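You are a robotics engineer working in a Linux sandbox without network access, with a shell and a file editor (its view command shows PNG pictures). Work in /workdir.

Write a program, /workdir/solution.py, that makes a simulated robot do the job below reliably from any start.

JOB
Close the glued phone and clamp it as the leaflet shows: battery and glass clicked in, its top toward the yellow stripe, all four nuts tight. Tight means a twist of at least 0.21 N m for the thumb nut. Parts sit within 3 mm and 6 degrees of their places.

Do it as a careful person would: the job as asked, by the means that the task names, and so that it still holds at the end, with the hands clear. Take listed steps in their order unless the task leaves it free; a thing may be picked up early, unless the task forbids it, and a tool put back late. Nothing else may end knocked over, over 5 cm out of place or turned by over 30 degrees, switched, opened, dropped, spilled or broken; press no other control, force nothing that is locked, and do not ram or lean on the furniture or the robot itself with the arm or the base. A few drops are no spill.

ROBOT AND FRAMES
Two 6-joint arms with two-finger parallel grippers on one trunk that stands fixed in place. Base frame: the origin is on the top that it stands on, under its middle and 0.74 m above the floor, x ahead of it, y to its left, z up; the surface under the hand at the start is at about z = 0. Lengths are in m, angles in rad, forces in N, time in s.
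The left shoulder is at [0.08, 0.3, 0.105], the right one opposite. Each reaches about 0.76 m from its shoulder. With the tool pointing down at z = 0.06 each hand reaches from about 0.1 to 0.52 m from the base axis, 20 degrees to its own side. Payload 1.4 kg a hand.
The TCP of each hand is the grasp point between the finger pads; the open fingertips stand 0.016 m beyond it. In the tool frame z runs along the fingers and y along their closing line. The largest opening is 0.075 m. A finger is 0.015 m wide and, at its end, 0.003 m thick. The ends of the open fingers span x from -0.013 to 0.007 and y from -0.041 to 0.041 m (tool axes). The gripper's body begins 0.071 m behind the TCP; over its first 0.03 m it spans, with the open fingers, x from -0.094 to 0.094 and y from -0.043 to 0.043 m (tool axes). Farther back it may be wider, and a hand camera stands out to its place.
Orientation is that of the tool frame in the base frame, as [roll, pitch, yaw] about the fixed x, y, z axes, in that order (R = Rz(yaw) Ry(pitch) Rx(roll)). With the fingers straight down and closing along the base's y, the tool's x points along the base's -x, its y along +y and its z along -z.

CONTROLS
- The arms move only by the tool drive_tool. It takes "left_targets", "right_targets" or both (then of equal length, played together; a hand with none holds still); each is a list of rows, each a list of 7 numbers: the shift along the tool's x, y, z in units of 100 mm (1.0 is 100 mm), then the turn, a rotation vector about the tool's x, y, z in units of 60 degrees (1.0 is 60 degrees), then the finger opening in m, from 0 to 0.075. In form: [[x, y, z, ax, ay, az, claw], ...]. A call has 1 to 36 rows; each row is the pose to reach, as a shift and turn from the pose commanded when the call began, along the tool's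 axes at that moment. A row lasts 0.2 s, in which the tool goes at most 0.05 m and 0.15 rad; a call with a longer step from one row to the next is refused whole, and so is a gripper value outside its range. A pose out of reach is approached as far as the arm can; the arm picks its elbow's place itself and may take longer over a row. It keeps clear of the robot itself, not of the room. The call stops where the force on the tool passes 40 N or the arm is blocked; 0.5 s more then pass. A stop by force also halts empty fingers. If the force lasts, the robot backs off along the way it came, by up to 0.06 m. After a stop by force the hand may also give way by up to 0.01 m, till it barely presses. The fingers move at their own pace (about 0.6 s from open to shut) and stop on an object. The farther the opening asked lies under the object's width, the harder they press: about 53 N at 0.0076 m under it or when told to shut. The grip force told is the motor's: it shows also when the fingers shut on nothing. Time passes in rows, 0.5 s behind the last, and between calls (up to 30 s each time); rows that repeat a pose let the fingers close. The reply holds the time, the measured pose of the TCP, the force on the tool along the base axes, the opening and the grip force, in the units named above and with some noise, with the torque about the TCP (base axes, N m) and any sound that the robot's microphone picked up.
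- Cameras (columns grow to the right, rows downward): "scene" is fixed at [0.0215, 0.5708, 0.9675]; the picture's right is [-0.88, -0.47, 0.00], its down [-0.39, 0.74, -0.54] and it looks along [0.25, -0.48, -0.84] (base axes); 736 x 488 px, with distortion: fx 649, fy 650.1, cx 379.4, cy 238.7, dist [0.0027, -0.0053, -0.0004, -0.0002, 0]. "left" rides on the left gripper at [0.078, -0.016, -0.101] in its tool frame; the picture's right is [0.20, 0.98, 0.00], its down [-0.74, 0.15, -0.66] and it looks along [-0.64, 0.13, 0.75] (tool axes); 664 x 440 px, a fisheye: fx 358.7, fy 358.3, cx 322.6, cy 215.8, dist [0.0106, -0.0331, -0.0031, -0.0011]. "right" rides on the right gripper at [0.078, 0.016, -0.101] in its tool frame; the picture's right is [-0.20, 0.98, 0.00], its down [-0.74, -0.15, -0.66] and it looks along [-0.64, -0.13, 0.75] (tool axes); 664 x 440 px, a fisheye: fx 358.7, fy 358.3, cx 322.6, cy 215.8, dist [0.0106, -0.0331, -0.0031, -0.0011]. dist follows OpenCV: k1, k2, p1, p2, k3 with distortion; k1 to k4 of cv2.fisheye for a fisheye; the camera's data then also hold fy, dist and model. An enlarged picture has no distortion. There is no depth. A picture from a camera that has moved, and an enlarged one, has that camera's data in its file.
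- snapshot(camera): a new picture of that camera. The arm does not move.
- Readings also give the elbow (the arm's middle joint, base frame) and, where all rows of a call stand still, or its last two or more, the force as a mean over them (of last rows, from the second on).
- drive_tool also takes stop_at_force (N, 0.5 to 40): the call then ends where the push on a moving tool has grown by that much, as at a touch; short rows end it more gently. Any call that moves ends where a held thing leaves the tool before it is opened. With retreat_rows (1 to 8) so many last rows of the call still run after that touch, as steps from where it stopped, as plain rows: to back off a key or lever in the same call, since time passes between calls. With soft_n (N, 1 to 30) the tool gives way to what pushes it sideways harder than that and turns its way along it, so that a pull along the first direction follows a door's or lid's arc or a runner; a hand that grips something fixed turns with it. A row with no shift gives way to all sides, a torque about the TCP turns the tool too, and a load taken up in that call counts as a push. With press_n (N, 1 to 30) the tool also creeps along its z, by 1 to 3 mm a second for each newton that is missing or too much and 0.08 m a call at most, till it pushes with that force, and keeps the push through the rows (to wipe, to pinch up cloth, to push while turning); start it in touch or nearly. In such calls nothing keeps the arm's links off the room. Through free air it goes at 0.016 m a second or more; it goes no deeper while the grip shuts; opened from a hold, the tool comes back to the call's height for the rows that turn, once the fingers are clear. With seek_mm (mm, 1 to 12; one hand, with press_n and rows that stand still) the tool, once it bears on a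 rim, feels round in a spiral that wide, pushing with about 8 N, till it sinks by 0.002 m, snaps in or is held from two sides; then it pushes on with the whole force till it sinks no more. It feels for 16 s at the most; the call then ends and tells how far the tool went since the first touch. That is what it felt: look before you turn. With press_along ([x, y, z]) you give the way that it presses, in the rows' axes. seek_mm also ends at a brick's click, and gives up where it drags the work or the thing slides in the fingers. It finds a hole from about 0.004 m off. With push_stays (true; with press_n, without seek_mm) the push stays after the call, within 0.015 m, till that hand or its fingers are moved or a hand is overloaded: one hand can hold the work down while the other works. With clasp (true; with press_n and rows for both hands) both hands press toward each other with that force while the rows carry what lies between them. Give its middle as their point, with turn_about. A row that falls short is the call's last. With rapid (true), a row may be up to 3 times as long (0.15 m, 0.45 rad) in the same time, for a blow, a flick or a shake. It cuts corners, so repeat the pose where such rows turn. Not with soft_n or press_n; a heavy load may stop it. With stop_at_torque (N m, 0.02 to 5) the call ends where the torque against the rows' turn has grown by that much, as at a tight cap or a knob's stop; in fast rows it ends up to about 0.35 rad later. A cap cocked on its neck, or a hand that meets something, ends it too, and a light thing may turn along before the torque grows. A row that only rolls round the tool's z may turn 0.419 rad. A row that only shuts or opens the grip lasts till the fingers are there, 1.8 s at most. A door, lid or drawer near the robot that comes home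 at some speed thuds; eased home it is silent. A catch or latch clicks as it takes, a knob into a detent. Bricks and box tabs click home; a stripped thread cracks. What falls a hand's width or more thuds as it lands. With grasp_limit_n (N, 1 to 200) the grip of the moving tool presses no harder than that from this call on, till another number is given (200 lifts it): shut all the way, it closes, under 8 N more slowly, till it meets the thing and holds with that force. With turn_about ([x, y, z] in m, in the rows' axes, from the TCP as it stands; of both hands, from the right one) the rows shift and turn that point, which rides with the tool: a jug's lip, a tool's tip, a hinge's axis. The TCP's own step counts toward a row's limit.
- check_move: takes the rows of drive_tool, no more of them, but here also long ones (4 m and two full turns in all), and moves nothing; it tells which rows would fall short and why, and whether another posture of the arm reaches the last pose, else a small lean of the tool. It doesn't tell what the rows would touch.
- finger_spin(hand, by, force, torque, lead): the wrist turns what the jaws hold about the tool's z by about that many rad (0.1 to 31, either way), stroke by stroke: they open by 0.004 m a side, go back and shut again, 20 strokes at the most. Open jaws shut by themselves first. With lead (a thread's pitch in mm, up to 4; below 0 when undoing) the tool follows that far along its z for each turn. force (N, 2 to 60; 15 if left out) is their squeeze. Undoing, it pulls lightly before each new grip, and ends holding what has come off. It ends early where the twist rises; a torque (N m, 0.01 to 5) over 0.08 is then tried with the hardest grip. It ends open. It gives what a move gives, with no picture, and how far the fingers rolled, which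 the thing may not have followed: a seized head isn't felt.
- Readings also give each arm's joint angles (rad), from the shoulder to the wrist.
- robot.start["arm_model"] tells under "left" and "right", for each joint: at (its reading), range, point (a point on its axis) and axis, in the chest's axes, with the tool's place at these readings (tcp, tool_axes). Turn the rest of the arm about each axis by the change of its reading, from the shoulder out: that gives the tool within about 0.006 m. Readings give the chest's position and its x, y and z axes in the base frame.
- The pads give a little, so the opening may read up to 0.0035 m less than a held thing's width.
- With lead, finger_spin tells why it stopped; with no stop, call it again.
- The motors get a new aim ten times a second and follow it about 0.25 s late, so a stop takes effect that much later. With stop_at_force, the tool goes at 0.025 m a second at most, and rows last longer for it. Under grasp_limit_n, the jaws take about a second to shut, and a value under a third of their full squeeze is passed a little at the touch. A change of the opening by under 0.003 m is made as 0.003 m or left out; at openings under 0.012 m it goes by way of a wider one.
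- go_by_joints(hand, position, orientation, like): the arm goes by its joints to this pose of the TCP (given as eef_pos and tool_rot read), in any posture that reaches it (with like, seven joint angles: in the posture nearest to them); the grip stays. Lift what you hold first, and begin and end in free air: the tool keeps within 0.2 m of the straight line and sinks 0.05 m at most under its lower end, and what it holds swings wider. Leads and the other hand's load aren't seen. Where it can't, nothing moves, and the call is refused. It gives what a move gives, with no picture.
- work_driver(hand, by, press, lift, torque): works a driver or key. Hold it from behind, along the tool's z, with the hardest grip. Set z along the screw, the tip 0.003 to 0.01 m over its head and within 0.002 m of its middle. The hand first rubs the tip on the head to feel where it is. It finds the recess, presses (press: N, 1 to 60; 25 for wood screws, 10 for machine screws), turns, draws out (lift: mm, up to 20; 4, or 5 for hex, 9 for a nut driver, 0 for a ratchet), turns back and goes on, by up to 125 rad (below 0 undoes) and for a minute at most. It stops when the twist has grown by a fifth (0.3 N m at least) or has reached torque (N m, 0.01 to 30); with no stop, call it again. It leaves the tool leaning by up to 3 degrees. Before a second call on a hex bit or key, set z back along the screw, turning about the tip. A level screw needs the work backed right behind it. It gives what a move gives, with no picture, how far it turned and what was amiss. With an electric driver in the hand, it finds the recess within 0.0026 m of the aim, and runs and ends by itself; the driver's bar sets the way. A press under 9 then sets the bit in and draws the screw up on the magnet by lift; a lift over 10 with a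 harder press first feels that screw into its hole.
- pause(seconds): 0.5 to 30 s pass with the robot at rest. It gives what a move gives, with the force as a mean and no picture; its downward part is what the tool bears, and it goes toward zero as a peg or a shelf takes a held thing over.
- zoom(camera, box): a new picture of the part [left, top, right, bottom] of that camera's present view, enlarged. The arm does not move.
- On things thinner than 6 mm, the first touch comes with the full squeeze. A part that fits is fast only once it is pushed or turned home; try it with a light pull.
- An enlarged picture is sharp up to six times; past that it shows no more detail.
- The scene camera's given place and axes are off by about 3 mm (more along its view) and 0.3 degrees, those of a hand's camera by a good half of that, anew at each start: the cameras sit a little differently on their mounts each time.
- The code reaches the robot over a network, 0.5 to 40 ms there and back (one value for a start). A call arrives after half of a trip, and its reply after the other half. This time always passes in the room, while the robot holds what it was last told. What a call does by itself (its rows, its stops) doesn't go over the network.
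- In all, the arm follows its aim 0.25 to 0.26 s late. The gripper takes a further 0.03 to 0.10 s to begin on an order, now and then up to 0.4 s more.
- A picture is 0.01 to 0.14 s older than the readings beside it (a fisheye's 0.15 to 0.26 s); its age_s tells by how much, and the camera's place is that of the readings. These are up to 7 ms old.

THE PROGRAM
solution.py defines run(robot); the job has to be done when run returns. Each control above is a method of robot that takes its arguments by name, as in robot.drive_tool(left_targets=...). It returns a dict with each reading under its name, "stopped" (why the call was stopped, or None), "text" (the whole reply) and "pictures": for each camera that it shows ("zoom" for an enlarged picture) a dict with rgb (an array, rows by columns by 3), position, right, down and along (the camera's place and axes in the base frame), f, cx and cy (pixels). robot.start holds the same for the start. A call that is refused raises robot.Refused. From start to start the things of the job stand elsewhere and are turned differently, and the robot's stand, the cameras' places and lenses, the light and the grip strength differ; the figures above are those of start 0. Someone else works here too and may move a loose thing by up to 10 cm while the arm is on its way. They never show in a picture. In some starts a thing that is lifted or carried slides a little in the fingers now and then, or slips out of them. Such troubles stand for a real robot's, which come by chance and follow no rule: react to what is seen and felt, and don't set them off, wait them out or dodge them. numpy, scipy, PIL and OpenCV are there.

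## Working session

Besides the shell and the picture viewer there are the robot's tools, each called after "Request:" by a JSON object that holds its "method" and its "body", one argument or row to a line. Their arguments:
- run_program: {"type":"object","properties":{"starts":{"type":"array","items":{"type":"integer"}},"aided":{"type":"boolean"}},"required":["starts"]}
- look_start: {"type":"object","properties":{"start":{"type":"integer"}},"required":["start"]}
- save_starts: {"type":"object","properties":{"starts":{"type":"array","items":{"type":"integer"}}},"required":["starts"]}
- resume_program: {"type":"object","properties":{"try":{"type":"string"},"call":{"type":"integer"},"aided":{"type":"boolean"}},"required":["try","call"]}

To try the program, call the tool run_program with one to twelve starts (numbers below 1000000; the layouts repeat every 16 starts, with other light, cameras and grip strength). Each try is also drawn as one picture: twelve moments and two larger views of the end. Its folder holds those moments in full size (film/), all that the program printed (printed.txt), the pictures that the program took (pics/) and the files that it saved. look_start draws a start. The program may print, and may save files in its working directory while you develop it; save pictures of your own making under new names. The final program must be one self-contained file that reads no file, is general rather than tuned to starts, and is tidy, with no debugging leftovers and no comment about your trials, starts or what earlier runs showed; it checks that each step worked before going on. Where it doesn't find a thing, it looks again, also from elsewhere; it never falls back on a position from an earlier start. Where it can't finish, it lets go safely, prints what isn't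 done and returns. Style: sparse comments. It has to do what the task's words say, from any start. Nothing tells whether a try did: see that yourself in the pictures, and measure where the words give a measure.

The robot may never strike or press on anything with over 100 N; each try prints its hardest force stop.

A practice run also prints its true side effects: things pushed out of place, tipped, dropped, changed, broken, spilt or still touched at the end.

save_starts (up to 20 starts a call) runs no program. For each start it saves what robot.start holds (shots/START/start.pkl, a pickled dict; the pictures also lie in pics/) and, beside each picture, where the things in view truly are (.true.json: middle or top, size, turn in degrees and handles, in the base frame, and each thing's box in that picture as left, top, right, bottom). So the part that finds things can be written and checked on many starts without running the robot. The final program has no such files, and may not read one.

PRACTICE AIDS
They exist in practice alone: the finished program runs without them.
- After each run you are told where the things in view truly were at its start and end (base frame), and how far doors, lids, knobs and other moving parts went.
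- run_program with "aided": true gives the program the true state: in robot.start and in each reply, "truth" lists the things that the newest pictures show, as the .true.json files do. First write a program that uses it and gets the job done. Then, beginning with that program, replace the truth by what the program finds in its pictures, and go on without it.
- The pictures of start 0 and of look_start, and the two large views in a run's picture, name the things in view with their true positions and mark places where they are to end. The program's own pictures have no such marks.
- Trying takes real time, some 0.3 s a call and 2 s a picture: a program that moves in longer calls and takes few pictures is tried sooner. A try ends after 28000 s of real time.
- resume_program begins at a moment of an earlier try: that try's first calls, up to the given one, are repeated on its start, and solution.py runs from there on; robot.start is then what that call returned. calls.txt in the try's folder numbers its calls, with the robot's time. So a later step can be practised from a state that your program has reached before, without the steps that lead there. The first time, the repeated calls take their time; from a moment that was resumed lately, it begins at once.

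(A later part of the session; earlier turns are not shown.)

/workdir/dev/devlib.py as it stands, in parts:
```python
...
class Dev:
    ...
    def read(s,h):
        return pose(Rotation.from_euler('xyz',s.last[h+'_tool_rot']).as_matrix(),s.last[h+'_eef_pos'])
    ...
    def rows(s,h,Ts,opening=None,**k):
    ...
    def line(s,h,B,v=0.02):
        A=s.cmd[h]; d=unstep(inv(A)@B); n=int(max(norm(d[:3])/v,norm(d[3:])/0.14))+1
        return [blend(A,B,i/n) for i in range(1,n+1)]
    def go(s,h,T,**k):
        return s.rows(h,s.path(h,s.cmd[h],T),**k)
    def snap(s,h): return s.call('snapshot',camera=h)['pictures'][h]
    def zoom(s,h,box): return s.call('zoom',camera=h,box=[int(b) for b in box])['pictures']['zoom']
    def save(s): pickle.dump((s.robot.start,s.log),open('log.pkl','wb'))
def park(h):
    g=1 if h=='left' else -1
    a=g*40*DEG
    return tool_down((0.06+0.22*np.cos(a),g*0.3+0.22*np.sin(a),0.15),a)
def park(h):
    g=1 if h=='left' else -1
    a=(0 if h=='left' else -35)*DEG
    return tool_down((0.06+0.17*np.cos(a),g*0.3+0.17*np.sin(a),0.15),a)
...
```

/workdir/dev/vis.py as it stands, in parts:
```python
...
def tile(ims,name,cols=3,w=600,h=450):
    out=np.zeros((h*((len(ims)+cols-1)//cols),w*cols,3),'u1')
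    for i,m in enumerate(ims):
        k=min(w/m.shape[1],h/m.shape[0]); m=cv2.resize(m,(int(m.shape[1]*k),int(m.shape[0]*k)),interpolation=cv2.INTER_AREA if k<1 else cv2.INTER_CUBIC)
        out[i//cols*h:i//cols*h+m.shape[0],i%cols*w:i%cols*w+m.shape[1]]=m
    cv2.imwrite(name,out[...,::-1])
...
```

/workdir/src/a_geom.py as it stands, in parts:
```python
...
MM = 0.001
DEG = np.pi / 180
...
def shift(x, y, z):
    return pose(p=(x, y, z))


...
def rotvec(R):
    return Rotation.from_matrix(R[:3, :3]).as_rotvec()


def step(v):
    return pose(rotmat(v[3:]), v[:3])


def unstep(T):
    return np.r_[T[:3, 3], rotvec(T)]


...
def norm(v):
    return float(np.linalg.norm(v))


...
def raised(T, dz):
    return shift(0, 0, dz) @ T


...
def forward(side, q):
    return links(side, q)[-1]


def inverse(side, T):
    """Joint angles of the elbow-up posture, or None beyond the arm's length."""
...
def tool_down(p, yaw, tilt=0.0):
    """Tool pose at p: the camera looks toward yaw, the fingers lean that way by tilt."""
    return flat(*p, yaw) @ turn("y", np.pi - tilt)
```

View /workdir/pics/a.png

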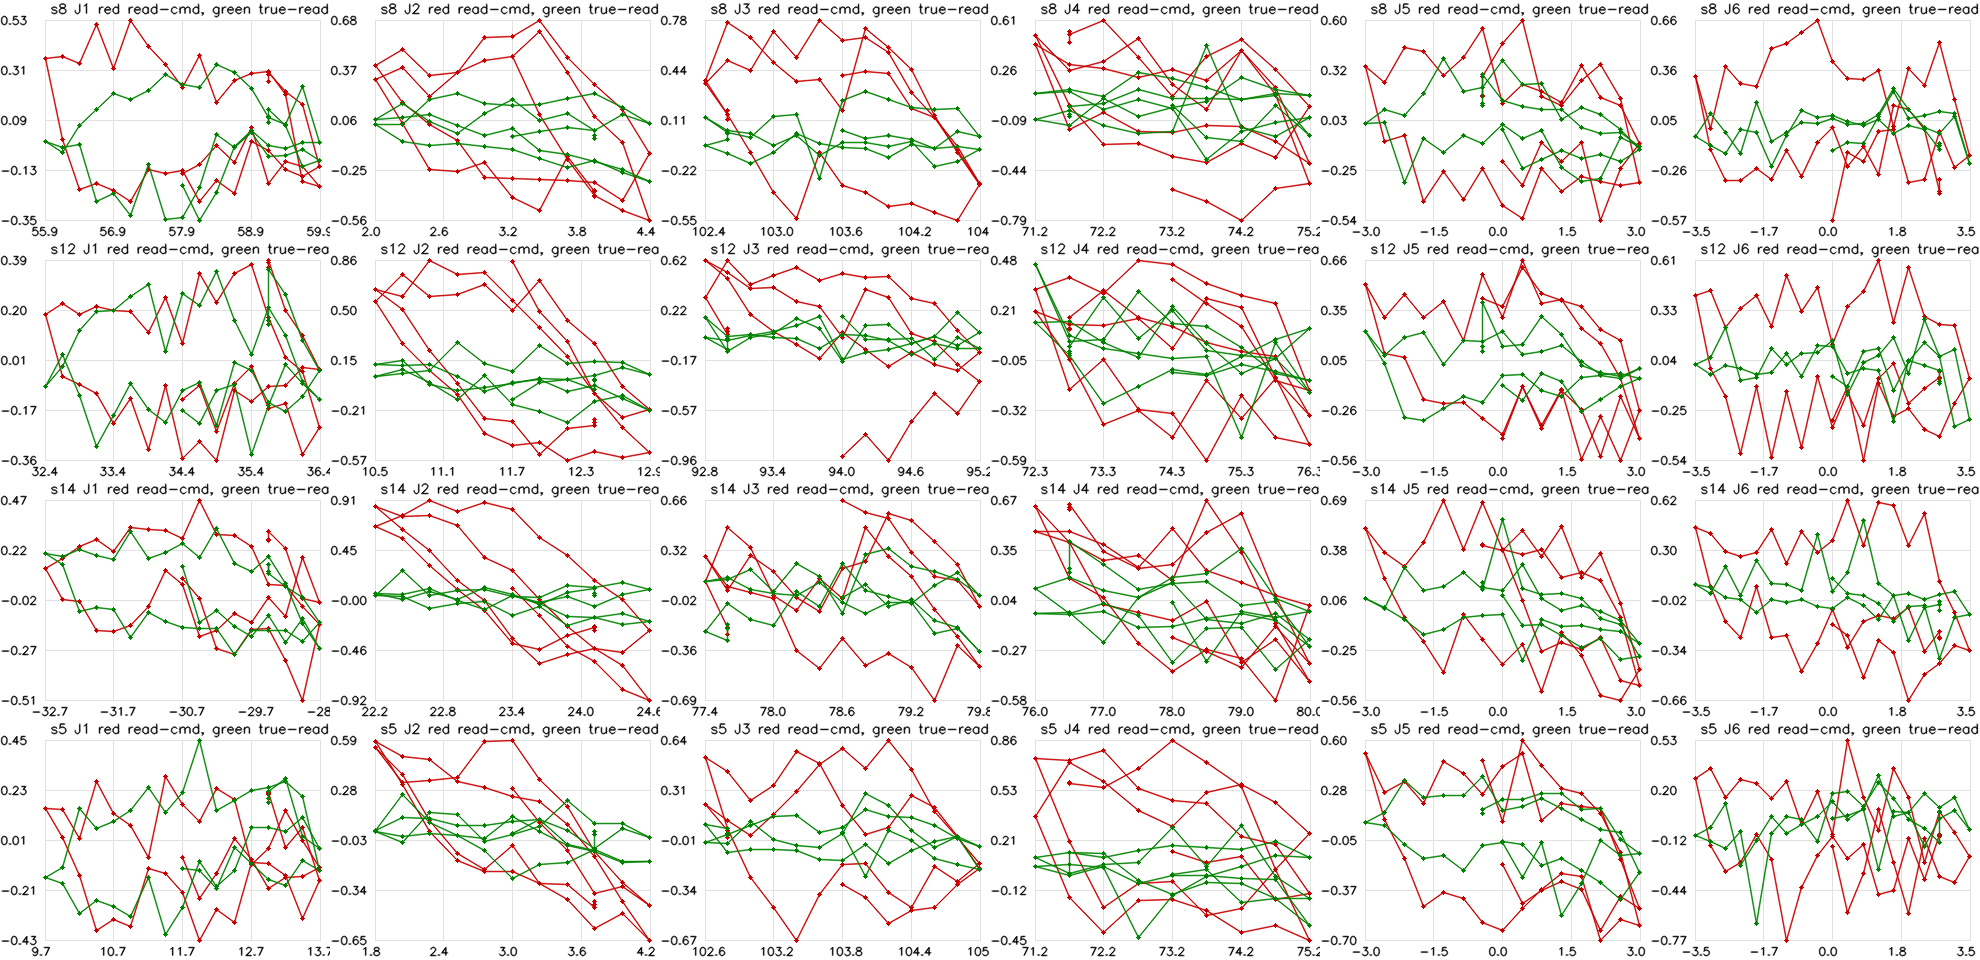

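```bash
cd /workdir && cat > dev/t9.py <<'EOF'
exec(open('/workdir/dev/vis.py').read())
np.set_printoptions(precision=2,suppress=True,linewidth=200)
out=pickle.load(open('dev/walk.pkl','rb'))
for s,O in out.items():
    h=O[0]['h']; print(s)
    for o in O[43:46]: print('  ',o['what'],(inverse(h,o['T'])-inverse(h,o['cmd']))/DEG,(inverse(h,o['Tt'])-inverse(h,o['T']))/DEG,o['f'])
    R=[o for o in O if o['what']=='rep']
    for grp in (R[:8],R[8:]):
        a=np.array([(inverse(h,o['T'])-inverse(h,o['cmd']))/DEG for o in grp]); print('  read-cmd q',a.mean(0),a.std(0))
        a=np.array([np.r_[(o['Tt'][:3,3]-o['T'][:3,3])*1e3,rotvec(o['Tt']@inv(o['T']))/DEG] for o in grp]); print('  true-read',a.mean(0),a.std(0))
O=out[12]; h=O[0]['h']; p=None
for o in O[:24]:
    c,r=inverse(h,o['cmd'])/DEG,inverse(h,o['T'])/DEG
    if p is not None: print(c-p[0],r-p[1],np.array(o['f']))
    p=c,r
st,log=pickle.load(open('runs/007_start12/log.pkl','rb'))
print(log[6]['r']['text']); print(log[7]['r']['text']); print({k:v for k,v in log[7]['r']['pictures']['right'].items() if k!='rgb'})
EOF
python3 dev/t9.py; head -12 runs/007_start12/calls.txt | cut -c1-200
```

```text
8
   walk [ 0.3  -0.38  0.15  0.52  0.28 -0.39] [ 3.55 -2.17  2.14 -4.3   0.24  5.34] [-2.0, -0.1, -0.1]
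   pause [ 0.29 -0.37  0.12  0.53  0.17 -0.4 ] [ 3.49 -2.2   2.18 -4.36  0.06  5.37] [0.1, -1.2, -0.1]
   pause [ 0.26 -0.42  0.18  0.46  0.17 -0.32] [ 3.52 -2.22  2.2  -4.37  0.08  5.38] [-0.5, -0.6, -0.4]
  read-cmd q [-0.06  0.04 -0.4   0.38 -0.28 -0.17] [0.07 0.19 0.09 0.12 0.08 0.12]
  true-read [-11.94  16.54  -2.01   3.84  -1.95  -2.14] [0.26 0.08 0.23 0.05 0.03 0.02]
  read-cmd q [-0.12 -0.18 -0.45  0.45 -0.33 -0.16] [0.11 0.17 0.15 0.13 0.06 0.07]
  true-read [-11.89  16.46  -2.     3.88  -1.9   -2.17] [0.22 0.14 0.13 0.03 0.01 0.03]
12
   walk [ 0.39 -0.32  0.03  0.18  0.43 -0.06] [ 2.27 -1.63  1.34 -1.93  2.82  4.26] [-2.8, -1.7, -0.7]
   pause [ 0.38 -0.3   0.07  0.11  0.42 -0.07] [ 2.07 -1.57  1.43 -1.97  2.52  4.19] [-1.3, 0.1, -0.4]
   pause [ 0.36 -0.28  0.05  0.12  0.43 -0.03] [ 2.08 -1.56  1.42 -1.96  2.55  4.2 ] [-0.8, -0.2, -0.5]
  read-cmd q [-0.18  0.19 -0.36  0.29 -0.29 -0.19] [0.05 0.22 0.26 0.15 0.05 0.17]
  true-read [-1.56  5.4   0.62 -0.64 -3.1  -2.49] [0.13 0.21 0.17 0.06 0.06 0.01]
  read-cmd q [-0.15 -0.05 -0.27  0.21 -0.31 -0.29] [0.09 0.18 0.17 0.16 0.13 0.15]
  true-read [-1.55  5.36  0.64 -0.58 -3.1  -2.51] [0.13 0.17 0.1  0.05 0.02 0.03]
14
   walk [ 0.31 -0.26 -0.21  0.64  0.41 -0.22] [ 1.55  1.81 -1.65  2.21  0.61 -1.39] [0.0, 0.4, 0.0]
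   pause [ 0.27 -0.28 -0.21  0.6   0.41 -0.26] [ 1.6   1.74 -1.54  2.02  0.64 -1.37] [-0.5, 0.6, -1.1]
   pause [ 0.27 -0.25 -0.25  0.62  0.41 -0.27] [ 1.56  1.76 -1.56  2.04  0.62 -1.43] [-0.9, 0.0, -0.3]
  read-cmd q [ 0.02  0.38 -0.57  0.49 -0.2  -0.11] [0.08 0.11 0.22 0.1  0.15 0.19]
  true-read [ 1.09  5.72 -2.88  0.78  2.07  2.71] [0.19 0.35 0.29 0.04 0.03 0.02]
  read-cmd q [-0.07  0.16 -0.57  0.45 -0.33 -0.27] [0.14 0.15 0.23 0.13 0.1  0.12]
  true-read [ 1.01  5.77 -2.78  0.77  2.11  2.69] [0.1  0.12 0.15 0.03 0.03 0.02]
5
   walk [ 0.22 -0.45  0.05  0.58  0.47 -0.09] [ 2.1  -6.21  5.48 -6.23  0.74 -0.98] [-1.5, -1.1, 0.7]
   pause [ 0.22 -0.43  0.03  0.58  0.47 -0.09] [ 2.08 -6.09  5.43 -6.38  0.72 -0.78] [-1.8, -0.1, 0.2]
   pause [ 0.21 -0.41  0.    0.58  0.47 -0.1 ] [ 2.06 -6.11  5.45 -6.37  0.72 -0.79] [-0.9, -0.1, 1.2]
  read-cmd q [-0.13  0.12 -0.51  0.56 -0.48 -0.26] [0.11 0.16 0.18 0.13 0.12 0.14]
  true-read [ 0.57  5.38 -0.39  0.95 -7.01  2.59] [0.32 0.16 0.43 0.04 0.05 0.04]
  read-cmd q [-0.09 -0.08 -0.53  0.57 -0.42 -0.18] [0.06 0.11 0.14 0.12 0.11 0.11]
  true-read [ 0.53  5.41 -0.51  0.96 -7.01  2.56] [0.21 0.12 0.2  0.02 0.04 0.04]
[0.25 0.24 0.2  0.5  0.43 0.39] [ 0.3  -0.12  0.37  0.37  0.75  0.59] [-0.3 -0.3 -0.7]
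[0.25 0.24 0.2  0.5  0.43 0.39] [ 0.08  0.03 -0.    0.38  0.17 -0.04] [ 0.4 -0.2 -0.6]
[0.25 0.24 0.2  0.5  0.43 0.39] [ 0.43 -0.13  0.51  0.21  0.66  0.83] [ 1.1 -0.1  0.7]
[0.25 0.24 0.2  0.5  0.43 0.39] [0.31 0.07 0.42 0.45 0.32 0.2 ] [-0.4 -1.1  0. ]
[ 0.25  0.24  0.2  -0.5   0.43  0.39] [ 0.09  0.3   0.05 -0.04  0.14  0.44] [1.7 1.  1.2]
[ 0.25 -0.24  0.2  -0.5   0.43  0.39] [ 0.27 -0.08  0.45 -0.46  0.79  0.27] [1.3 1.  0.9]
[ 0.25 -0.24 -0.2  -0.5   0.43  0.39] [ 0.06  0.07 -0.07 -0.44  0.17  0.35] [1.2 0.  0.2]
[ 0.25 -0.24 -0.2  -0.5  -0.43  0.39] [ 0.35 -0.08 -0.02 -0.4  -0.06  0.58] [1.8 0.2 0. ]
[-0.25 -0.24 -0.2  -0.5  -0.43  0.39] [-0.04  0.05 -0.13 -0.47 -0.21  0.53] [1.3 0.8 0.5]
[-0.25 -0.24 -0.2  -0.5  -0.43 -0.39] [-0.2  -0.46  0.08 -0.68 -0.34 -0.08] [-0.1 -0.7 -0.4]
[-0.25 -0.24 -0.2  -0.5  -0.43 -0.39] [-0.1  -0.05 -0.13 -0.41 -0.25 -0.39] [ 0.3 -0.1 -0.3]
[-0.25 -0.24 -0.2  -0.5  -0.43 -0.39] [-0.05 -0.32 -0.58 -0.57 -0.45 -0.34] [1.7 1.  0.7]
[-0.25 -0.24 -0.2   0.5  -0.43 -0.39] [-0.28 -0.25  0.04 -0.03 -0.16 -0.11] [ 0.5  1.1 -1.3]
[-0.25 -0.24 -0.2   0.5  -0.43 -0.39] [-0.36 -0.08 -0.16  0.66 -0.78 -0.7 ] [ 0.1  0.6 -1.4]
[-0.25 -0.24 -0.2   0.5  -0.43 -0.39] [-0.14 -0.43 -0.09  0.23 -0.16 -0.03] [ 0.   0.1 -0.8]
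[-0.25  0.24 -0.2   0.5  -0.43 -0.39] [-0.51 -0.06 -0.21  0.48 -0.83 -0.57] [1.7 1.2 0.2]
[-0.25  0.24 -0.2   0.5  -0.43 -0.39] [-0.08  0.05 -0.07  0.25 -0.19 -0.48] [-0.2  0.2 -0.2]
[-0.25  0.24 -0.2   0.5  -0.43 -0.39] [-0.38  0.07 -0.1   0.85 -0.53 -0.61] [-0.8  0.6 -0.7]
[-0.25  0.24  0.2   0.5  -0.43 -0.39] [-0.17 -0.04  0.05  0.27 -0.29 -0.06] [ 0.8 -0.5  0.2]
[-0.25  0.24  0.2   0.5  -0.43 -0.39] [-0.24  0.15 -0.08  0.46 -0.57 -0.53] [-2.9 -0.8 -0.5]
[-0.25  0.24  0.2  -0.5  -0.43 -0.39] [-0.24  0.26  0.07 -0.14 -0.23 -0.18] [0.8 0.9 1. ]
[-0.25  0.24  0.2  -0.5   0.43 -0.39] [-0.28  0.12  0.1  -0.13  0.01 -0.68] [-0.4 -0.2 -0.1]
[-0.25  0.24  0.2  -0.5   0.43 -0.39] [-0.21  0.3   0.09 -0.45  0.4  -0.21] [-0.5  0.4  1.2]
t: 5.0
left_eef_pos: [0.3962, 0.2958, 0.1168]
left_tool_rot: [-3.135, -0.018, 3.142]
left_wrist_force: [0.2, -0.2, 0.0]
left_wrist_torque: [0.01, -0.02, 0.01]
left_opening: 0.075
left_finger_force: 0.0
left_joint angles: [0.009, 0.442, 0.0, 1.319, 1.398, 1.564, 0.009]
left_elbow: [0.193, 0.299, 0.3441]
right_eef_pos: [0.2905, -0.1422, 0.1145]
right_tool_rot: [-3.133, -0.023, -2.541]
right_wrist_force: [0.4, -0.2, -0.6]
right_wrist_torque: [0.03, -0.01, 0.02]
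right_opening: 0.075
right_finger_force: 0.1
right_joint angles: [0.606, 0.216, 0.0, 1.632, 1.316, 1.58, 0.005]
right_elbow: [0.1228, -0.2561, 0.3629]
right joints allow a turn about the tool's z of: [2.094, -2.094]
chest position: [0.0001, -0.0002, 0.1049]
chest axes: [[1.0, 0.0, 0.0], [0.0, 1.0, 0.0], [0.0, 0.0, 1.0]]
taken
{'position': array([ 0.22, -0.17,  0.22]), 'right': array([-0.39,  0.92, -0.01]), 'down': array([0.7 , 0.3 , 0.64]), 'along': array([ 0.6 ,  0.24, -0.77]), 'f': 358.7, 'cx': 322.6, 'cy': 215.8, 'fy': 358.3, 'dist': array([ 0.01, -0.03, -0.  , -0.  ]), 'model': 'fisheye', 'age_s': 0.2}
1 1.3 s drive_tool
2 2.8 s drive_tool
3 3.5 s drive_tool
4 3.5 s snapshot
5 4.2 s drive_tool
6 4.2 s snapshot
7 5.0 s drive_tool
8 5.0 s snapshot
9 5.7 s drive_tool
10 5.7 s snapshot
11 6.4 s drive_tool
12 6.4 s snapshot
```

```bash
cd /workdir && cat > dev/t10.py <<'EOF'
exec(open('/workdir/dev/vis.py').read())
from scipy.optimize import least_squares
np.set_printoptions(precision=2,suppress=True,linewidth=220)
out=pickle.load(open('dev/cal.pkl','rb'))
for (s,h),O in out.items():
    if len(O)<8: continue
    qs=np.array([inverse(h,o[0]) for o in O]); dirs=np.vstack([np.zeros(6),np.clip(np.diff(qs,axis=0)/(0.8*DEG),-1,1)])
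    for i in range(1,len(dirs)): dirs[i]=np.clip(dirs[i-1]+2*dirs[i],-1,1)
    ok=[i for i,o in enumerate(O) if o[2]>0.8 and i>0]
    if len(ok)<7: continue
    print(s,h,len(ok),'range',np.ptp(qs[ok],axis=0)/DEG)
    for name,sg in dict(joint=[4]*6+[.3]*6+[1e-3]*6+[1e-6]*6, tool=[1e-3]*6+[.3]*6+[5,5,5,4,4,4]+[1e-6]*6, both=[3]*6+[.3]*6+[5,5,5,4,4,4]+[1e-6]*6,gain=[3]*6+[.3]*6+[1.5,1.5,1.5,.2,.2,.2]+[3]*6).items():
        sg=np.r_[sg,.5,.5,.5,.1,.1,.4]
        U=np.array([MM]*3+[DEG]*3)
        def res(z):
            x=z*sg; r=[]
            for i in ok:
                T=forward(h,qs[i]+(x[:6]-x[6:12]*dirs[i]+x[18:24]*(qs[i]-qs.mean(0)))*DEG)@step(x[12:18]*U)
                c=O[ok[0]][1][:3,3]
                Tt=shift(*c)@step(x[24:]*U)@shift(*-c)@O[i][1]
                r.append(unstep(inv(Tt)@T)/U/[.3,.3,.3,.1,.1,.1])
            return np.r_[np.ravel(r),z]
        f=least_squares(res,np.zeros(30)); r=f.fun[:-30].reshape(-1,6)*[.3,.3,.3,.1,.1,.1]; x=f.x*sg
        print('   ',name.ljust(6),'rms',np.sqrt((r**2).mean(0)),'off',x[:6],'play',x[6:12],x[12:18] if name!='gain' else x[18:24])
EOF
python3 dev/t10.py
```

```text
12 left 15 range [ 18.56  27.85  54.74  35.7    5.66 156.2 ]
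    joint  rms [1.34 1.35 1.46 0.35 0.29 0.24] off [ 0.24 -0.03  0.53 -0.16  0.78 -1.5 ] play [0.28 0.43 0.6  0.52 0.15 0.45] [-0.  0.  0. -0. -0. -0.]
    tool   rms [1.19 1.05 1.67 0.32 0.21 0.24] off [-0.  0.  0.  0.  0. -0.] play [0.28 0.45 0.61 0.51 0.09 0.45] [-0.13 -0.42  1.9  -0.12 -0.19 -3.18]
    both   rms [1.1  1.06 1.45 0.31 0.16 0.24] off [ 0.21 -0.07  0.67  0.14  0.79 -0.83] play [0.26 0.44 0.63 0.5  0.07 0.45] [-0.47  0.58 -0.17 -0.28 -0.26 -1.75]
    gain   rms [1.06 0.94 1.23 0.24 0.17 0.23] off [ 0.14 -0.05  0.47  0.27  0.51 -2.72] play [0.26 0.25 0.45 0.38 0.05 0.47] [-0.9  -2.5  -1.53 -1.82 -3.43  0.1 ]
12 right 15 range [ 25.16  39.83  42.3   26.91   5.11 123.65]
    joint  rms [1.22 1.21 1.05 0.31 0.2  0.35] off [ 1.45 -0.67  0.17 -1.61  1.37  2.92] play [ 0.33  0.17  0.2   0.29 -0.01  0.54] [-0.  0.  0.  0. -0. -0.]
    tool   rms [0.81 1.18 1.59 0.33 0.31 0.33] off [ 0. -0. -0. -0.  0.  0.] play [0.32 0.1  0.3  0.37 0.09 0.54] [-1.73  1.77 -0.03  0.72 -0.22  1.73]
    both   rms [0.8  1.   1.15 0.25 0.19 0.35] off [ 1.38 -0.86 -0.02 -1.01  1.35  1.07] play [0.32 0.18 0.22 0.36 0.05 0.53] [-1.58  1.62  2.45  0.27 -0.05  1.1 ]
    gain   rms [0.89 0.92 0.76 0.25 0.21 0.3 ] off [ 1.55 -1.55  0.87 -1.16  1.63  2.08] play [0.35 0.12 0.07 0.24 0.08 0.47] [ 1.05 -0.59 -2.27 -2.88  2.64 -0.3 ]
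13 left 15 range [ 24.97  26.97  34.96  29.49   5.63 137.09]
    joint  rms [1.52 1.72 1.03 0.3  0.19 0.57] off [-0.11 -0.41  0.35  0.39  0.71 -0.98] play [ 0.27  0.23  0.25  0.1  -0.04  0.77] [ 0. -0. -0. -0.  0.  0.]
    tool   rms [0.84 1.34 1.06 0.24 0.17 0.58] off [-0.  0.  0.  0.  0.  0.] play [0.23 0.26 0.27 0.11 0.01 0.78] [ 0.9  -2.71 -2.92  0.14  0.12  0.05]
    both   rms [0.66 1.19 0.98 0.24 0.16 0.56] off [ 0.05  0.44  0.73 -0.89  0.77 -0.29] play [0.25 0.3  0.31 0.06 0.01 0.79] [ 1.13 -2.06 -7.78 -0.03  0.14  0.5 ]
    gain   rms [0.72 1.05 0.78 0.15 0.17 0.48] off [-0.   -0.22  0.85 -0.39  0.71  0.15] play [0.19 0.31 0.21 0.05 0.05 0.87] [-1.8  -0.66 -2.03 -1.9  -3.69  0.47]
13 right 15 range [ 17.14  27.54  39.43  26.34   3.35 144.78]
    joint  rms [1.01 0.95 0.83 0.26 0.16 0.19] off [ 1.13  0.86 -0.4  -0.75  2.31 -1.9 ] play [ 0.24  0.24  0.22  0.09 -0.    0.3 ] [-0.  0. -0.  0.  0. -0.]
    tool   rms [0.74 0.72 1.43 0.2  0.29 0.25] off [ 0. -0. -0. -0.  0. -0.] play [0.25 0.09 0.1  0.13 0.22 0.38] [-1.71 -0.59  2.57  0.46 -0.11 -3.81]
    both   rms [0.56 0.43 0.82 0.2  0.16 0.18] off [ 0.96  0.51 -0.12 -0.55  2.12 -1.01] play [0.24 0.19 0.16 0.15 0.06 0.31] [-1.15  0.47  0.44  0.08 -0.07 -2.02]
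    gain   rms [0.51 0.42 0.77 0.2  0.15 0.18] off [ 0.94  0.19  0.28 -0.69  2.04 -3.08] play [0.21 0.21 0.14 0.14 0.08 0.32] [-0.76 -0.15 -0.61 -0.57 -1.81  0.12]
14 left 15 range [ 27.08  27.02  36.63  29.54   6.16 142.43]
    joint  rms [1.62 1.28 0.75 0.19 0.14 0.29] off [ 1.61  1.39 -0.62  1.53  1.05 -3.01] play [0.28 0.15 0.06 0.22 0.09 0.32] [-0.  0. -0.  0. -0. -0.]
    tool   rms [0.99 1.27 1.35 0.25 0.26 0.33] off [ 0.  0.  0.  0.  0. -0.] play [0.27 0.22 0.07 0.16 0.06 0.32] [-1.77 -2.61  1.63  0.33  0.31 -2.79]
    both   rms [0.67 0.88 0.43 0.2  0.11 0.28] off [ 1.59  0.49  0.64  1.32  0.9  -1.18] play [0.24 0.15 0.13 0.21 0.1  0.31] [-2.68 -1.02 -0.86  0.06 -0.1  -1.59]
    gain   rms [0.66 0.79 0.34 0.16 0.12 0.28] off [ 1.58  0.54  0.14  1.76  0.9  -2.63] play [0.23 0.12 0.11 0.15 0.09 0.32] [-0.23 -0.84 -0.73 -1.25 -0.92  0.07]
14 right 9 range [ 16.97  23.5   37.35  27.79   5.07 153.49]
    joint  rms [4.72 6.67 4.02 0.89 0.85 0.18] off [-1.62  4.2  -5.94  6.83  0.27 -4.39] play [0.24 0.04 1.02 0.01 0.18 0.22] [-0.  0.  0. -0.  0. -0.]
    tool   rms [4.85 5.71 4.03 1.03 1.03 0.28] off [-0.  0.  0.  0.  0. -0.] play [ 0.3   0.18  1.06 -0.09  0.69  0.25] [  2.7   -0.57   4.89   0.13   1.6  -10.02]
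    both   rms [3.85 6.17 4.18 0.89 0.89 0.17] off [-2.07  2.72 -3.21  5.19 -0.27 -3.01] play [ 0.28  0.01  0.84 -0.11  0.43  0.21] [ 0.19  2.5   0.38 -0.05  0.47 -6.58]
    gain   rms [3.3  6.15 4.05 0.9  0.84 0.25] off [-2.06  3.39 -4.31  6.08 -1.03 -9.84] play [0.32 0.62 1.55 0.38 0.61 0.28] [-4.91  3.23  0.43  0.77 -3.53  0.61]
8 left 15 range [ 24.42  27.41  36.85  23.58   6.12 137.31]
    joint  rms [0.76 0.88 0.4  0.18 0.3  0.19] off [ 0.43  0.33  0.29  1.1  -1.52  2.33] play [0.23 0.14 0.1  0.26 0.04 0.31] [ 0. -0. -0.  0. -0.  0.]
    tool   rms [0.73 0.93 0.89 0.35 0.33 0.21] off [ 0.  0.  0.  0. -0.  0.] play [0.25 0.2  0.11 0.28 0.03 0.34] [ 1.09  1.8  -0.44 -0.18  0.4   2.71]
    both   rms [0.64 0.81 0.45 0.18 0.29 0.19] off [ 0.42  0.82  0.37  0.65 -1.63  0.96] play [0.23 0.16 0.12 0.24 0.05 0.31] [ 0.76  0.76 -3.65  0.08 -0.07  1.34]
    gain   rms [0.69 0.71 0.47 0.19 0.27 0.18] off [ 0.4   0.79 -0.25  1.27 -1.65  2.07] play [0.21 0.16 0.12 0.19 0.05 0.34] [-0.7   0.09  0.04 -0.88 -2.14  0.2 ]
8 right 15 range [ 25.63  29.15  30.05  25.35   4.68 158.21]
    joint  rms [0.56 0.89 0.77 0.21 0.18 0.16] off [ 2.64 -0.84  0.7  -4.03 -0.75  3.2 ] play [ 0.11 -0.02  0.06  0.13  0.14  0.28] [-0.  0.  0. -0. -0. -0.]
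    tool   rms [1.21 1.6  1.85 0.57 0.27 0.23] off [ 0. -0. -0. -0. -0.  0.] play [ 0.01 -0.19  0.08  0.27  0.06  0.28] [-2.58  3.36  1.83 -0.22 -0.96  2.75]
    both   rms [0.4  0.79 0.79 0.21 0.16 0.16] off [ 2.61 -0.81  1.03 -4.35 -0.59  1.34] play [0.09 0.02 0.11 0.13 0.1  0.28] [-0.29  2.14 -1.63 -0.14 -0.09  1.34]
    gain   rms [0.34 0.51 0.58 0.2  0.18 0.19] off [ 2.64 -1.7   1.   -3.57 -0.47  2.65] play [0.17 0.09 0.11 0.01 0.05 0.24] [ 2.03  1.1  -0.5  -2.09 -1.65 -0.36]
10 left 15 range [ 23.94  29.05  39.77  23.62   6.09 137.49]
    joint  rms [1.16 1.32 1.72 0.25 0.25 0.56] off [ 0.25  0.03  0.38 -0.14 -0.16 -1.29] play [0.23 0.23 0.34 0.35 0.02 0.61] [-0.  0. -0.  0. -0. -0.]
    tool   rms [1.06 1.23 1.77 0.26 0.24 0.55] off [ 0.  0.  0.  0. -0. -0.] play [ 0.24  0.23  0.33  0.35 -0.01  0.61] [-0.51 -0.41 -0.17  0.04  0.01 -1.39]
    both   rms [0.92 1.26 1.72 0.27 0.25 0.55] off [ 0.16 -0.02  0.85 -0.38 -0.2  -0.49] play [ 0.23  0.24  0.36  0.33 -0.01  0.6 ] [-0.65  0.09 -2.24  0.06 -0.09 -0.91]
    gain   rms [0.75 0.97 1.39 0.26 0.23 0.48] off [ 0.09 -0.57  1.13 -0.29 -0.13 -1.82] play [ 0.16  0.16  0.23  0.19 -0.03  0.71] [-2.22 -2.12 -2.77 -3.58 -4.1   0.62]
10 right 15 range [ 17.99  34.16  66.59  40.62   6.49 147.98]
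    joint  rms [1.31 1.63 1.53 0.32 0.33 0.24] off [-1.08  2.26 -1.81  2.57  1.39  4.06] play [ 0.21  0.16  0.19  0.22 -0.01  0.44] [-0. -0. -0.  0. -0.  0.]
    tool   rms [1.21 1.65 1.98 0.36 0.33 0.23] off [-0.  0.  0.  0.  0.  0.] play [ 0.22  0.19  0.28  0.22 -0.09  0.37] [-0.38  2.18  1.88  0.4   0.24  4.02]
    both   rms [1.08 1.35 1.5  0.33 0.27 0.24] off [-1.1   2.93 -2.24  3.02  1.25  1.78] play [ 0.22  0.17  0.22  0.2  -0.03  0.43] [-1.09  0.87 -4.19  0.15 -0.27  2.74]
    gain   rms [1.07 1.24 1.42 0.27 0.24 0.25] off [-1.07  2.47 -2.65  3.92  1.27  4.41] play [ 0.17  0.25  0.26  0.11 -0.1   0.44] [-1.03  1.13  0.01 -1.35 -6.63  0.12]
6 left 15 range [ 24.43  22.81  26.04  23.1    6.55 137.16]
    joint  rms [1.15 1.13 0.83 0.14 0.27 0.18] off [ 0.08  0.65 -0.69  1.28 -2.05 -1.8 ] play [0.2  0.13 0.08 0.23 0.1  0.35] [-0.  0. -0. -0.  0. -0.]
    tool   rms [0.74 0.86 1.38 0.31 0.33 0.15] off [ 0.  0.  0.  0. -0. -0.] play [ 0.23  0.18  0.09  0.2  -0.    0.41] [-0.71  0.31 -3.09 -0.43  0.4  -1.57]
    both   rms [0.51 0.71 0.7  0.13 0.26 0.17] off [-0.03  0.11  0.79  0.42 -1.99 -0.65] play [0.2  0.13 0.12 0.2  0.05 0.33] [-1.34  0.48 -3.86 -0.08  0.03 -1.39]
    gain   rms [0.54 0.64 0.64 0.15 0.25 0.16] off [-0.04  0.3  -0.02  1.04 -1.99 -2.22] play [0.17 0.11 0.12 0.16 0.04 0.36] [-0.76 -0.41 -0.17 -1.04 -0.56  0.12]
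6 right 15 range [ 21.6   25.25  51.35  38.3    5.59 183.81]
    joint  rms [1.27 2.22 1.38 0.21 0.28 0.37] off [ 1.12  0.28 -0.86 -1.02 -0.21 -6.19] play [0.16 0.15 0.29 0.38 0.02 0.57] [-0.  0. -0.  0. -0. -0.]
    tool   rms [1.06 1.95 1.39 0.25 0.25 0.38] off [ 0. -0. -0. -0. -0. -0.] play [0.19 0.   0.13 0.3  0.05 0.56] [-1.97 -3.28 -1.74 -0.02 -0.4  -6.83]
    both   rms [0.96 1.81 1.14 0.23 0.23 0.4 ] off [ 1.08  1.   -1.22 -0.89 -0.2  -2.93] play [0.24 0.1  0.14 0.29 0.06 0.55] [-1.2  -1.11 -4.81 -0.01 -0.21 -4.66]
    gain   rms [0.87 1.74 1.11 0.22 0.19 0.4 ] off [ 1.12  0.25 -0.71 -0.75 -0.14 -7.22] play [0.18 0.1  0.08 0.13 0.12 0.57] [-0.87 -0.9  -1.31 -1.87  5.02  0.1 ]
28 left 15 range [ 18.48  27.34  55.94  35.86   5.46 156.11]
    joint  rms [0.6  1.01 0.77 0.26 0.17 0.21] off [ 0.25 -0.32  0.33  0.32  0.98 -2.32] play [0.19 0.15 0.23 0.18 0.09 0.31] [-0. -0. -0. -0. -0.  0.]
    tool   rms [0.69 0.95 1.21 0.26 0.14 0.22] off [-0.  0.  0.  0.  0. -0.] play [0.19 0.18 0.24 0.17 0.05 0.32] [ 0.01 -2.12 -2.03  0.09 -0.2  -2.72]
    both   rms [0.54 0.91 0.74 0.25 0.09 0.22] off [ 0.24  0.2   0.44  0.15  0.99 -0.95] play [0.18 0.18 0.25 0.16 0.05 0.31] [-0.19 -1.02 -4.99 -0.1  -0.25 -1.19]
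    gain   rms [0.46 0.88 0.66 0.19 0.07 0.21] off [ 0.29 -0.34  0.28  0.83  1.12 -2.07] play [0.17 0.18 0.19 0.05 0.04 0.32] [-0.64 -0.39 -0.99 -2.12 -2.95  0.04]
28 right 15 range [ 23.98  39.84  42.33  26.81   4.7  123.77]
    joint  rms [0.92 1.03 1.21 0.18 0.2  0.31] off [ 1.19 -0.3   0.16 -1.97  1.47  1.71] play [0.33 0.31 0.28 0.37 0.09 0.48] [-0. -0. -0.  0. -0.  0.]
    tool   rms [0.86 1.03 1.98 0.29 0.31 0.33] off [ 0. -0. -0. -0.  0.  0.] play [0.3  0.21 0.41 0.4  0.17 0.48] [-0.85 -0.78  0.45  0.56 -0.27  1.97]
    both   rms [0.72 0.75 1.33 0.19 0.17 0.31] off [ 1.33 -0.53  0.42 -1.77  1.6   0.87] play [0.31 0.31 0.31 0.34 0.11 0.46] [-0.62 -0.51  0.09  0.1  -0.13  1.79]
    gain   rms [0.75 0.64 1.05 0.2  0.2  0.31] off [ 1.52 -1.36  0.97 -1.49  1.87  2.54] play [0.34 0.27 0.16 0.22 0.12 0.42] [ 1.09 -0.19 -1.98 -2.96  1.73 -0.21]
29 left 15 range [ 25.57  26.21  34.58  30.3    5.89 136.56]
    joint  rms [2.28 2.06 0.81 0.23 0.14 0.21] off [ 0.26  1.71 -1.39 -0.42  0.6   0.09] play [0.2  0.16 0.09 0.16 0.05 0.42] [-0.  0. -0. -0. -0. -0.]
    tool   rms [0.73 0.86 0.86 0.24 0.14 0.19] off [-0.  0.  0.  0.  0.  0.] play [0.24 0.14 0.15 0.18 0.05 0.38] [-3.9   2.1   4.17 -0.03 -0.13 -0.08]
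    both   rms [0.53 0.68 0.73 0.23 0.14 0.17] off [ 0.08  0.12  0.77 -0.79  0.66  0.42] play [0.26 0.17 0.2  0.15 0.07 0.39] [-3.78  2.16  0.76 -0.18 -0.09 -0.31]
    gain   rms [0.44 0.46 0.66 0.14 0.15 0.16] off [ 0.04 -0.33  0.73 -0.24  0.7   0.16] play [0.2  0.21 0.17 0.1  0.09 0.41] [-1.15  0.04 -1.11 -1.7  -1.82  0.12]
29 right 14 range [ 17.27  27.83  39.01  26.31   3.47 144.58]
    joint  rms [1.44 1.18 1.21 0.29 0.28 0.2 ] off [ 0.96 -0.66  0.83 -0.58  1.98 -1.15] play [0.29 0.3  0.34 0.18 0.05 0.52] [ 0.  0. -0. -0. -0. -0.]
    tool   rms [0.97 0.57 1.42 0.2  0.3  0.29] off [ 0.  0. -0. -0.  0. -0.] play [0.29 0.23 0.28 0.24 0.23 0.6 ] [ 0.98 -0.08 -2.9   0.25 -0.4  -3.22]
    both   rms [0.69 0.36 1.21 0.19 0.2  0.19] off [ 0.87  0.4   0.56 -0.98  2.01 -0.82] play [0.28 0.31 0.33 0.24 0.08 0.53] [ 1.38  0.78 -6.54 -0.08 -0.39 -1.84]
    gain   rms [0.68 0.43 1.09 0.2  0.14 0.16] off [ 0.87  0.17  0.59 -0.94  1.96 -2.61] play [0.24 0.26 0.22 0.18 0.12 0.55] [-1.15 -1.32 -1.26 -1.09 -0.67  0.17]
```

```bash
cd /workdir && cat > dev/t11.py <<'EOF'
exec(open('/workdir/dev/vis.py').read())
ims=[]
st,log=pickle.load(open(f'runs/006_start3/log.pkl','rb'))
for l in log:
    if l.get('what',{}).get('name')=='fingers':
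        p=list(l['r']['pictures'].values())[0]; g=np.clip(255*(p['rgb']/255.)**0.6,0,255).astype('u1'); ims.append(g); print(l['name'],l['state']['right_opening'])
tile([ims[i] for i in(0,3,6,1,5,4)],'pics/a.png',3,664,440)
EOF
python3 dev/t11.py
```

```text
snapshot 0.0751
zoom 0.0751
snapshot 0.0581
snapshot 0.034
snapshot 0.02
zoom 0.02
snapshot 0.0
```

View /workdir/pics/a.png

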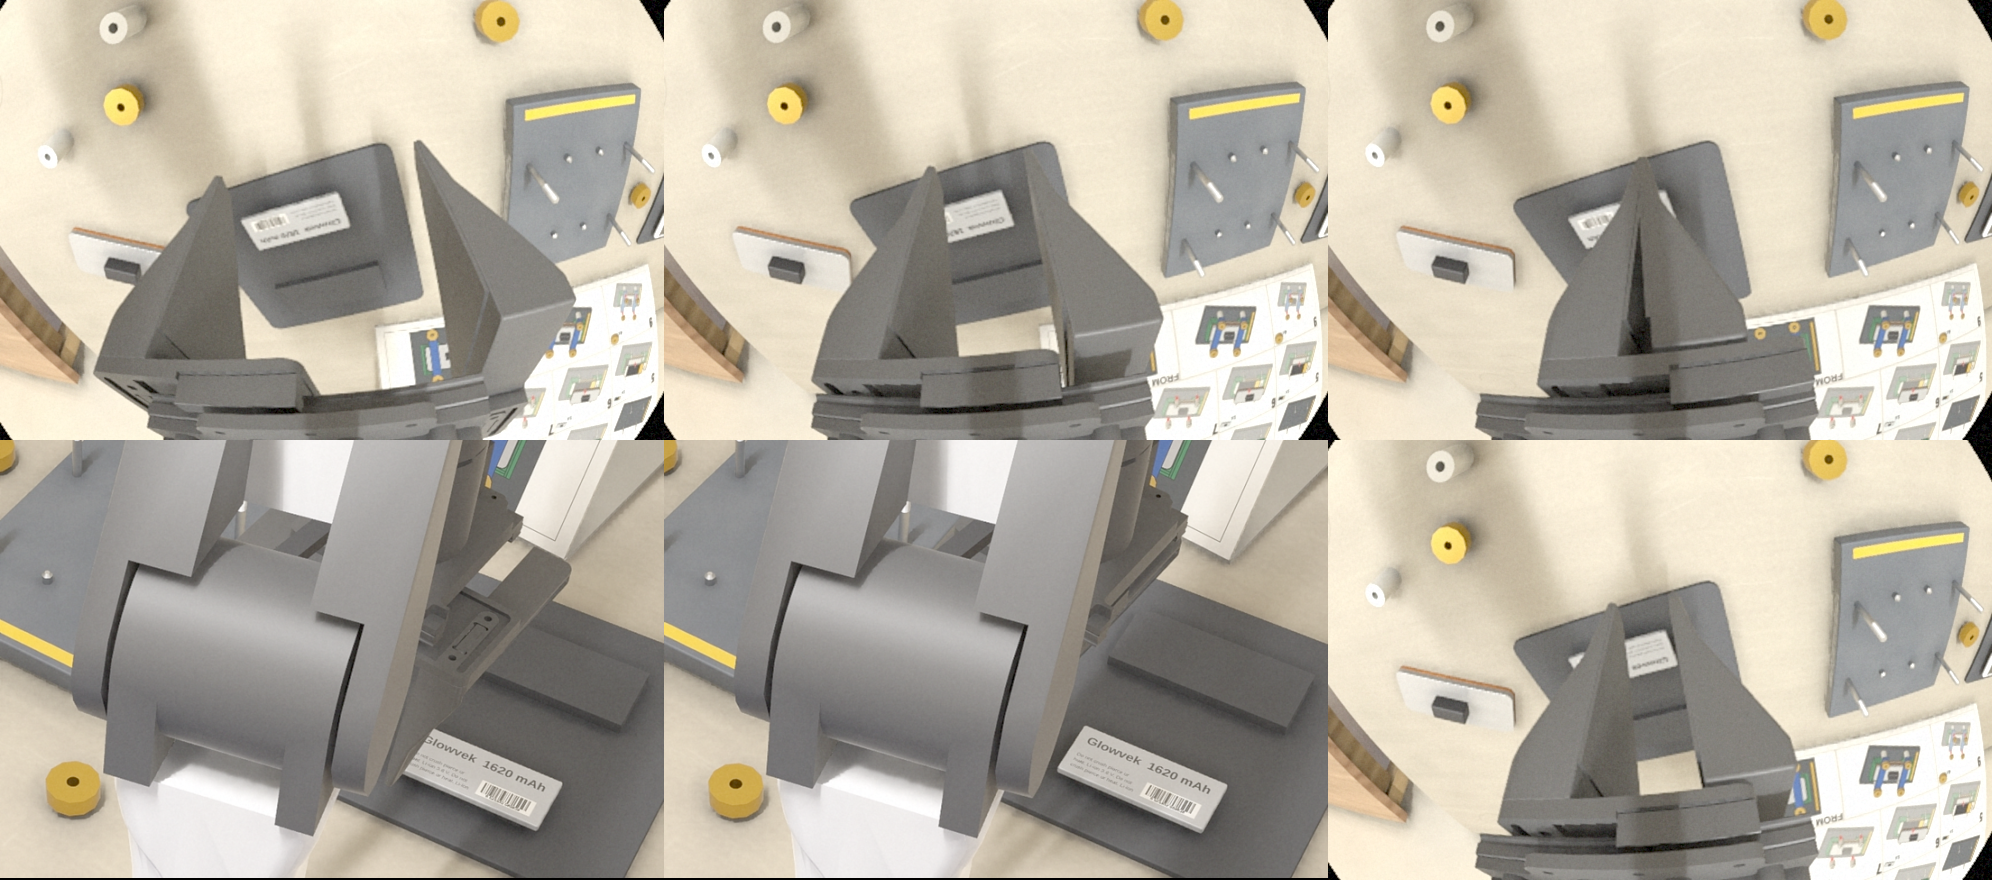

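```bash
cd /workdir && cat > solution.py <<'EOF'
exec(open('/workdir/dev/devlib.py').read())
def run(robot):
    d=Dev(robot); np.set_printoptions(precision=1,suppress=True)
    def F(h): return d.last.get(h+'_mean force',d.last[h+'_wrist_force'])
    for h,g in(('left',1),('right',-1)):
        d.go(h,tool_down((0.22,g*0.3,0.13),0))
        for o in(0.075,0.05,0.025,0.008):
            d.rows(h,[d.cmd[h]]*4,opening=o); d.zoom(h,[150,70,500,420]); d.log[-1]['what']='fingers'
    d.rows('left',[d.cmd['left']],opening=0.075)
    d.go('right',tool_down((0.26,-0.1,0.10),0)); d.go('left',tool_down((0.26,0.12,0.14),-70*DEG,35*DEG))
    for yaw,o in((0,0.075),(0,0.0),(80,0.075),(80,0.02),(120,0.075)):
        d.open['right']=o; d.go('right',tool_down((0.26,-0.1,0.10),yaw*DEG)); d.rows('right',[d.cmd['right']]*3); d.snap('left'); d.log[-1]['what']='side'
    d.go('left',park('left'))
    truth=robot.start['truth']; h='right'
    spots=[(x,y) for x in(0.25,0.3,0.35,0.2) for y in np.arange(-0.55,-0.05,0.02)]
    x,y=max(spots,key=lambda p:min(norm(np.array(t['centre'][:2])-p)-max(t['size'][:2])/2-(0.08 if 'batt' in t['name'] else 0) for t in truth))
    az=np.arctan2(y+.3,x-.06); d.open[h]=0.0
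    d.go(h,tool_down((x,y,0.1),az)); d.go(h,tool_down((x,y,0.036),az))
    for z in list(range(34,-6,-3))+list(range(-2,30,4)):
        d.rows(h,[tool_down((x,y,z*MM),az)]*3); print('z',z,(d.read(h)[:3,3]-[x,y,0])*1e3,F(h),d.last[h+'_wrist_torque'])
    for k in(dict(stop_at_force=3),dict(stop_at_force=8)):
        d.go(h,tool_down((x,y,0.036),az))
        r=d.rows(h,d.line(h,tool_down((x,y,0),az),0.003),**k); print(k,r['t'],(d.read(h)[:3,3]-[x,y,0])*1e3,F(h))
    for n in(5,15,25):
        r=d.rows(h,[d.cmd[h]]*12,press_n=n); print(n,r['t'],(d.read(h)[:3,3]-[x,y,0])*1e3,F(h)); print(r['text'].split('chest axes')[1][50:])
    print(r['text'])
    d.cmd[h]=d.read(h); d.rows(h,d.line(h,raised(d.cmd[h],0.05)));print((d.read(h)[:3,3]-d.cmd[h][:3,3])*1e3)
    d.save()
EOF
```

```text
(no output)
```

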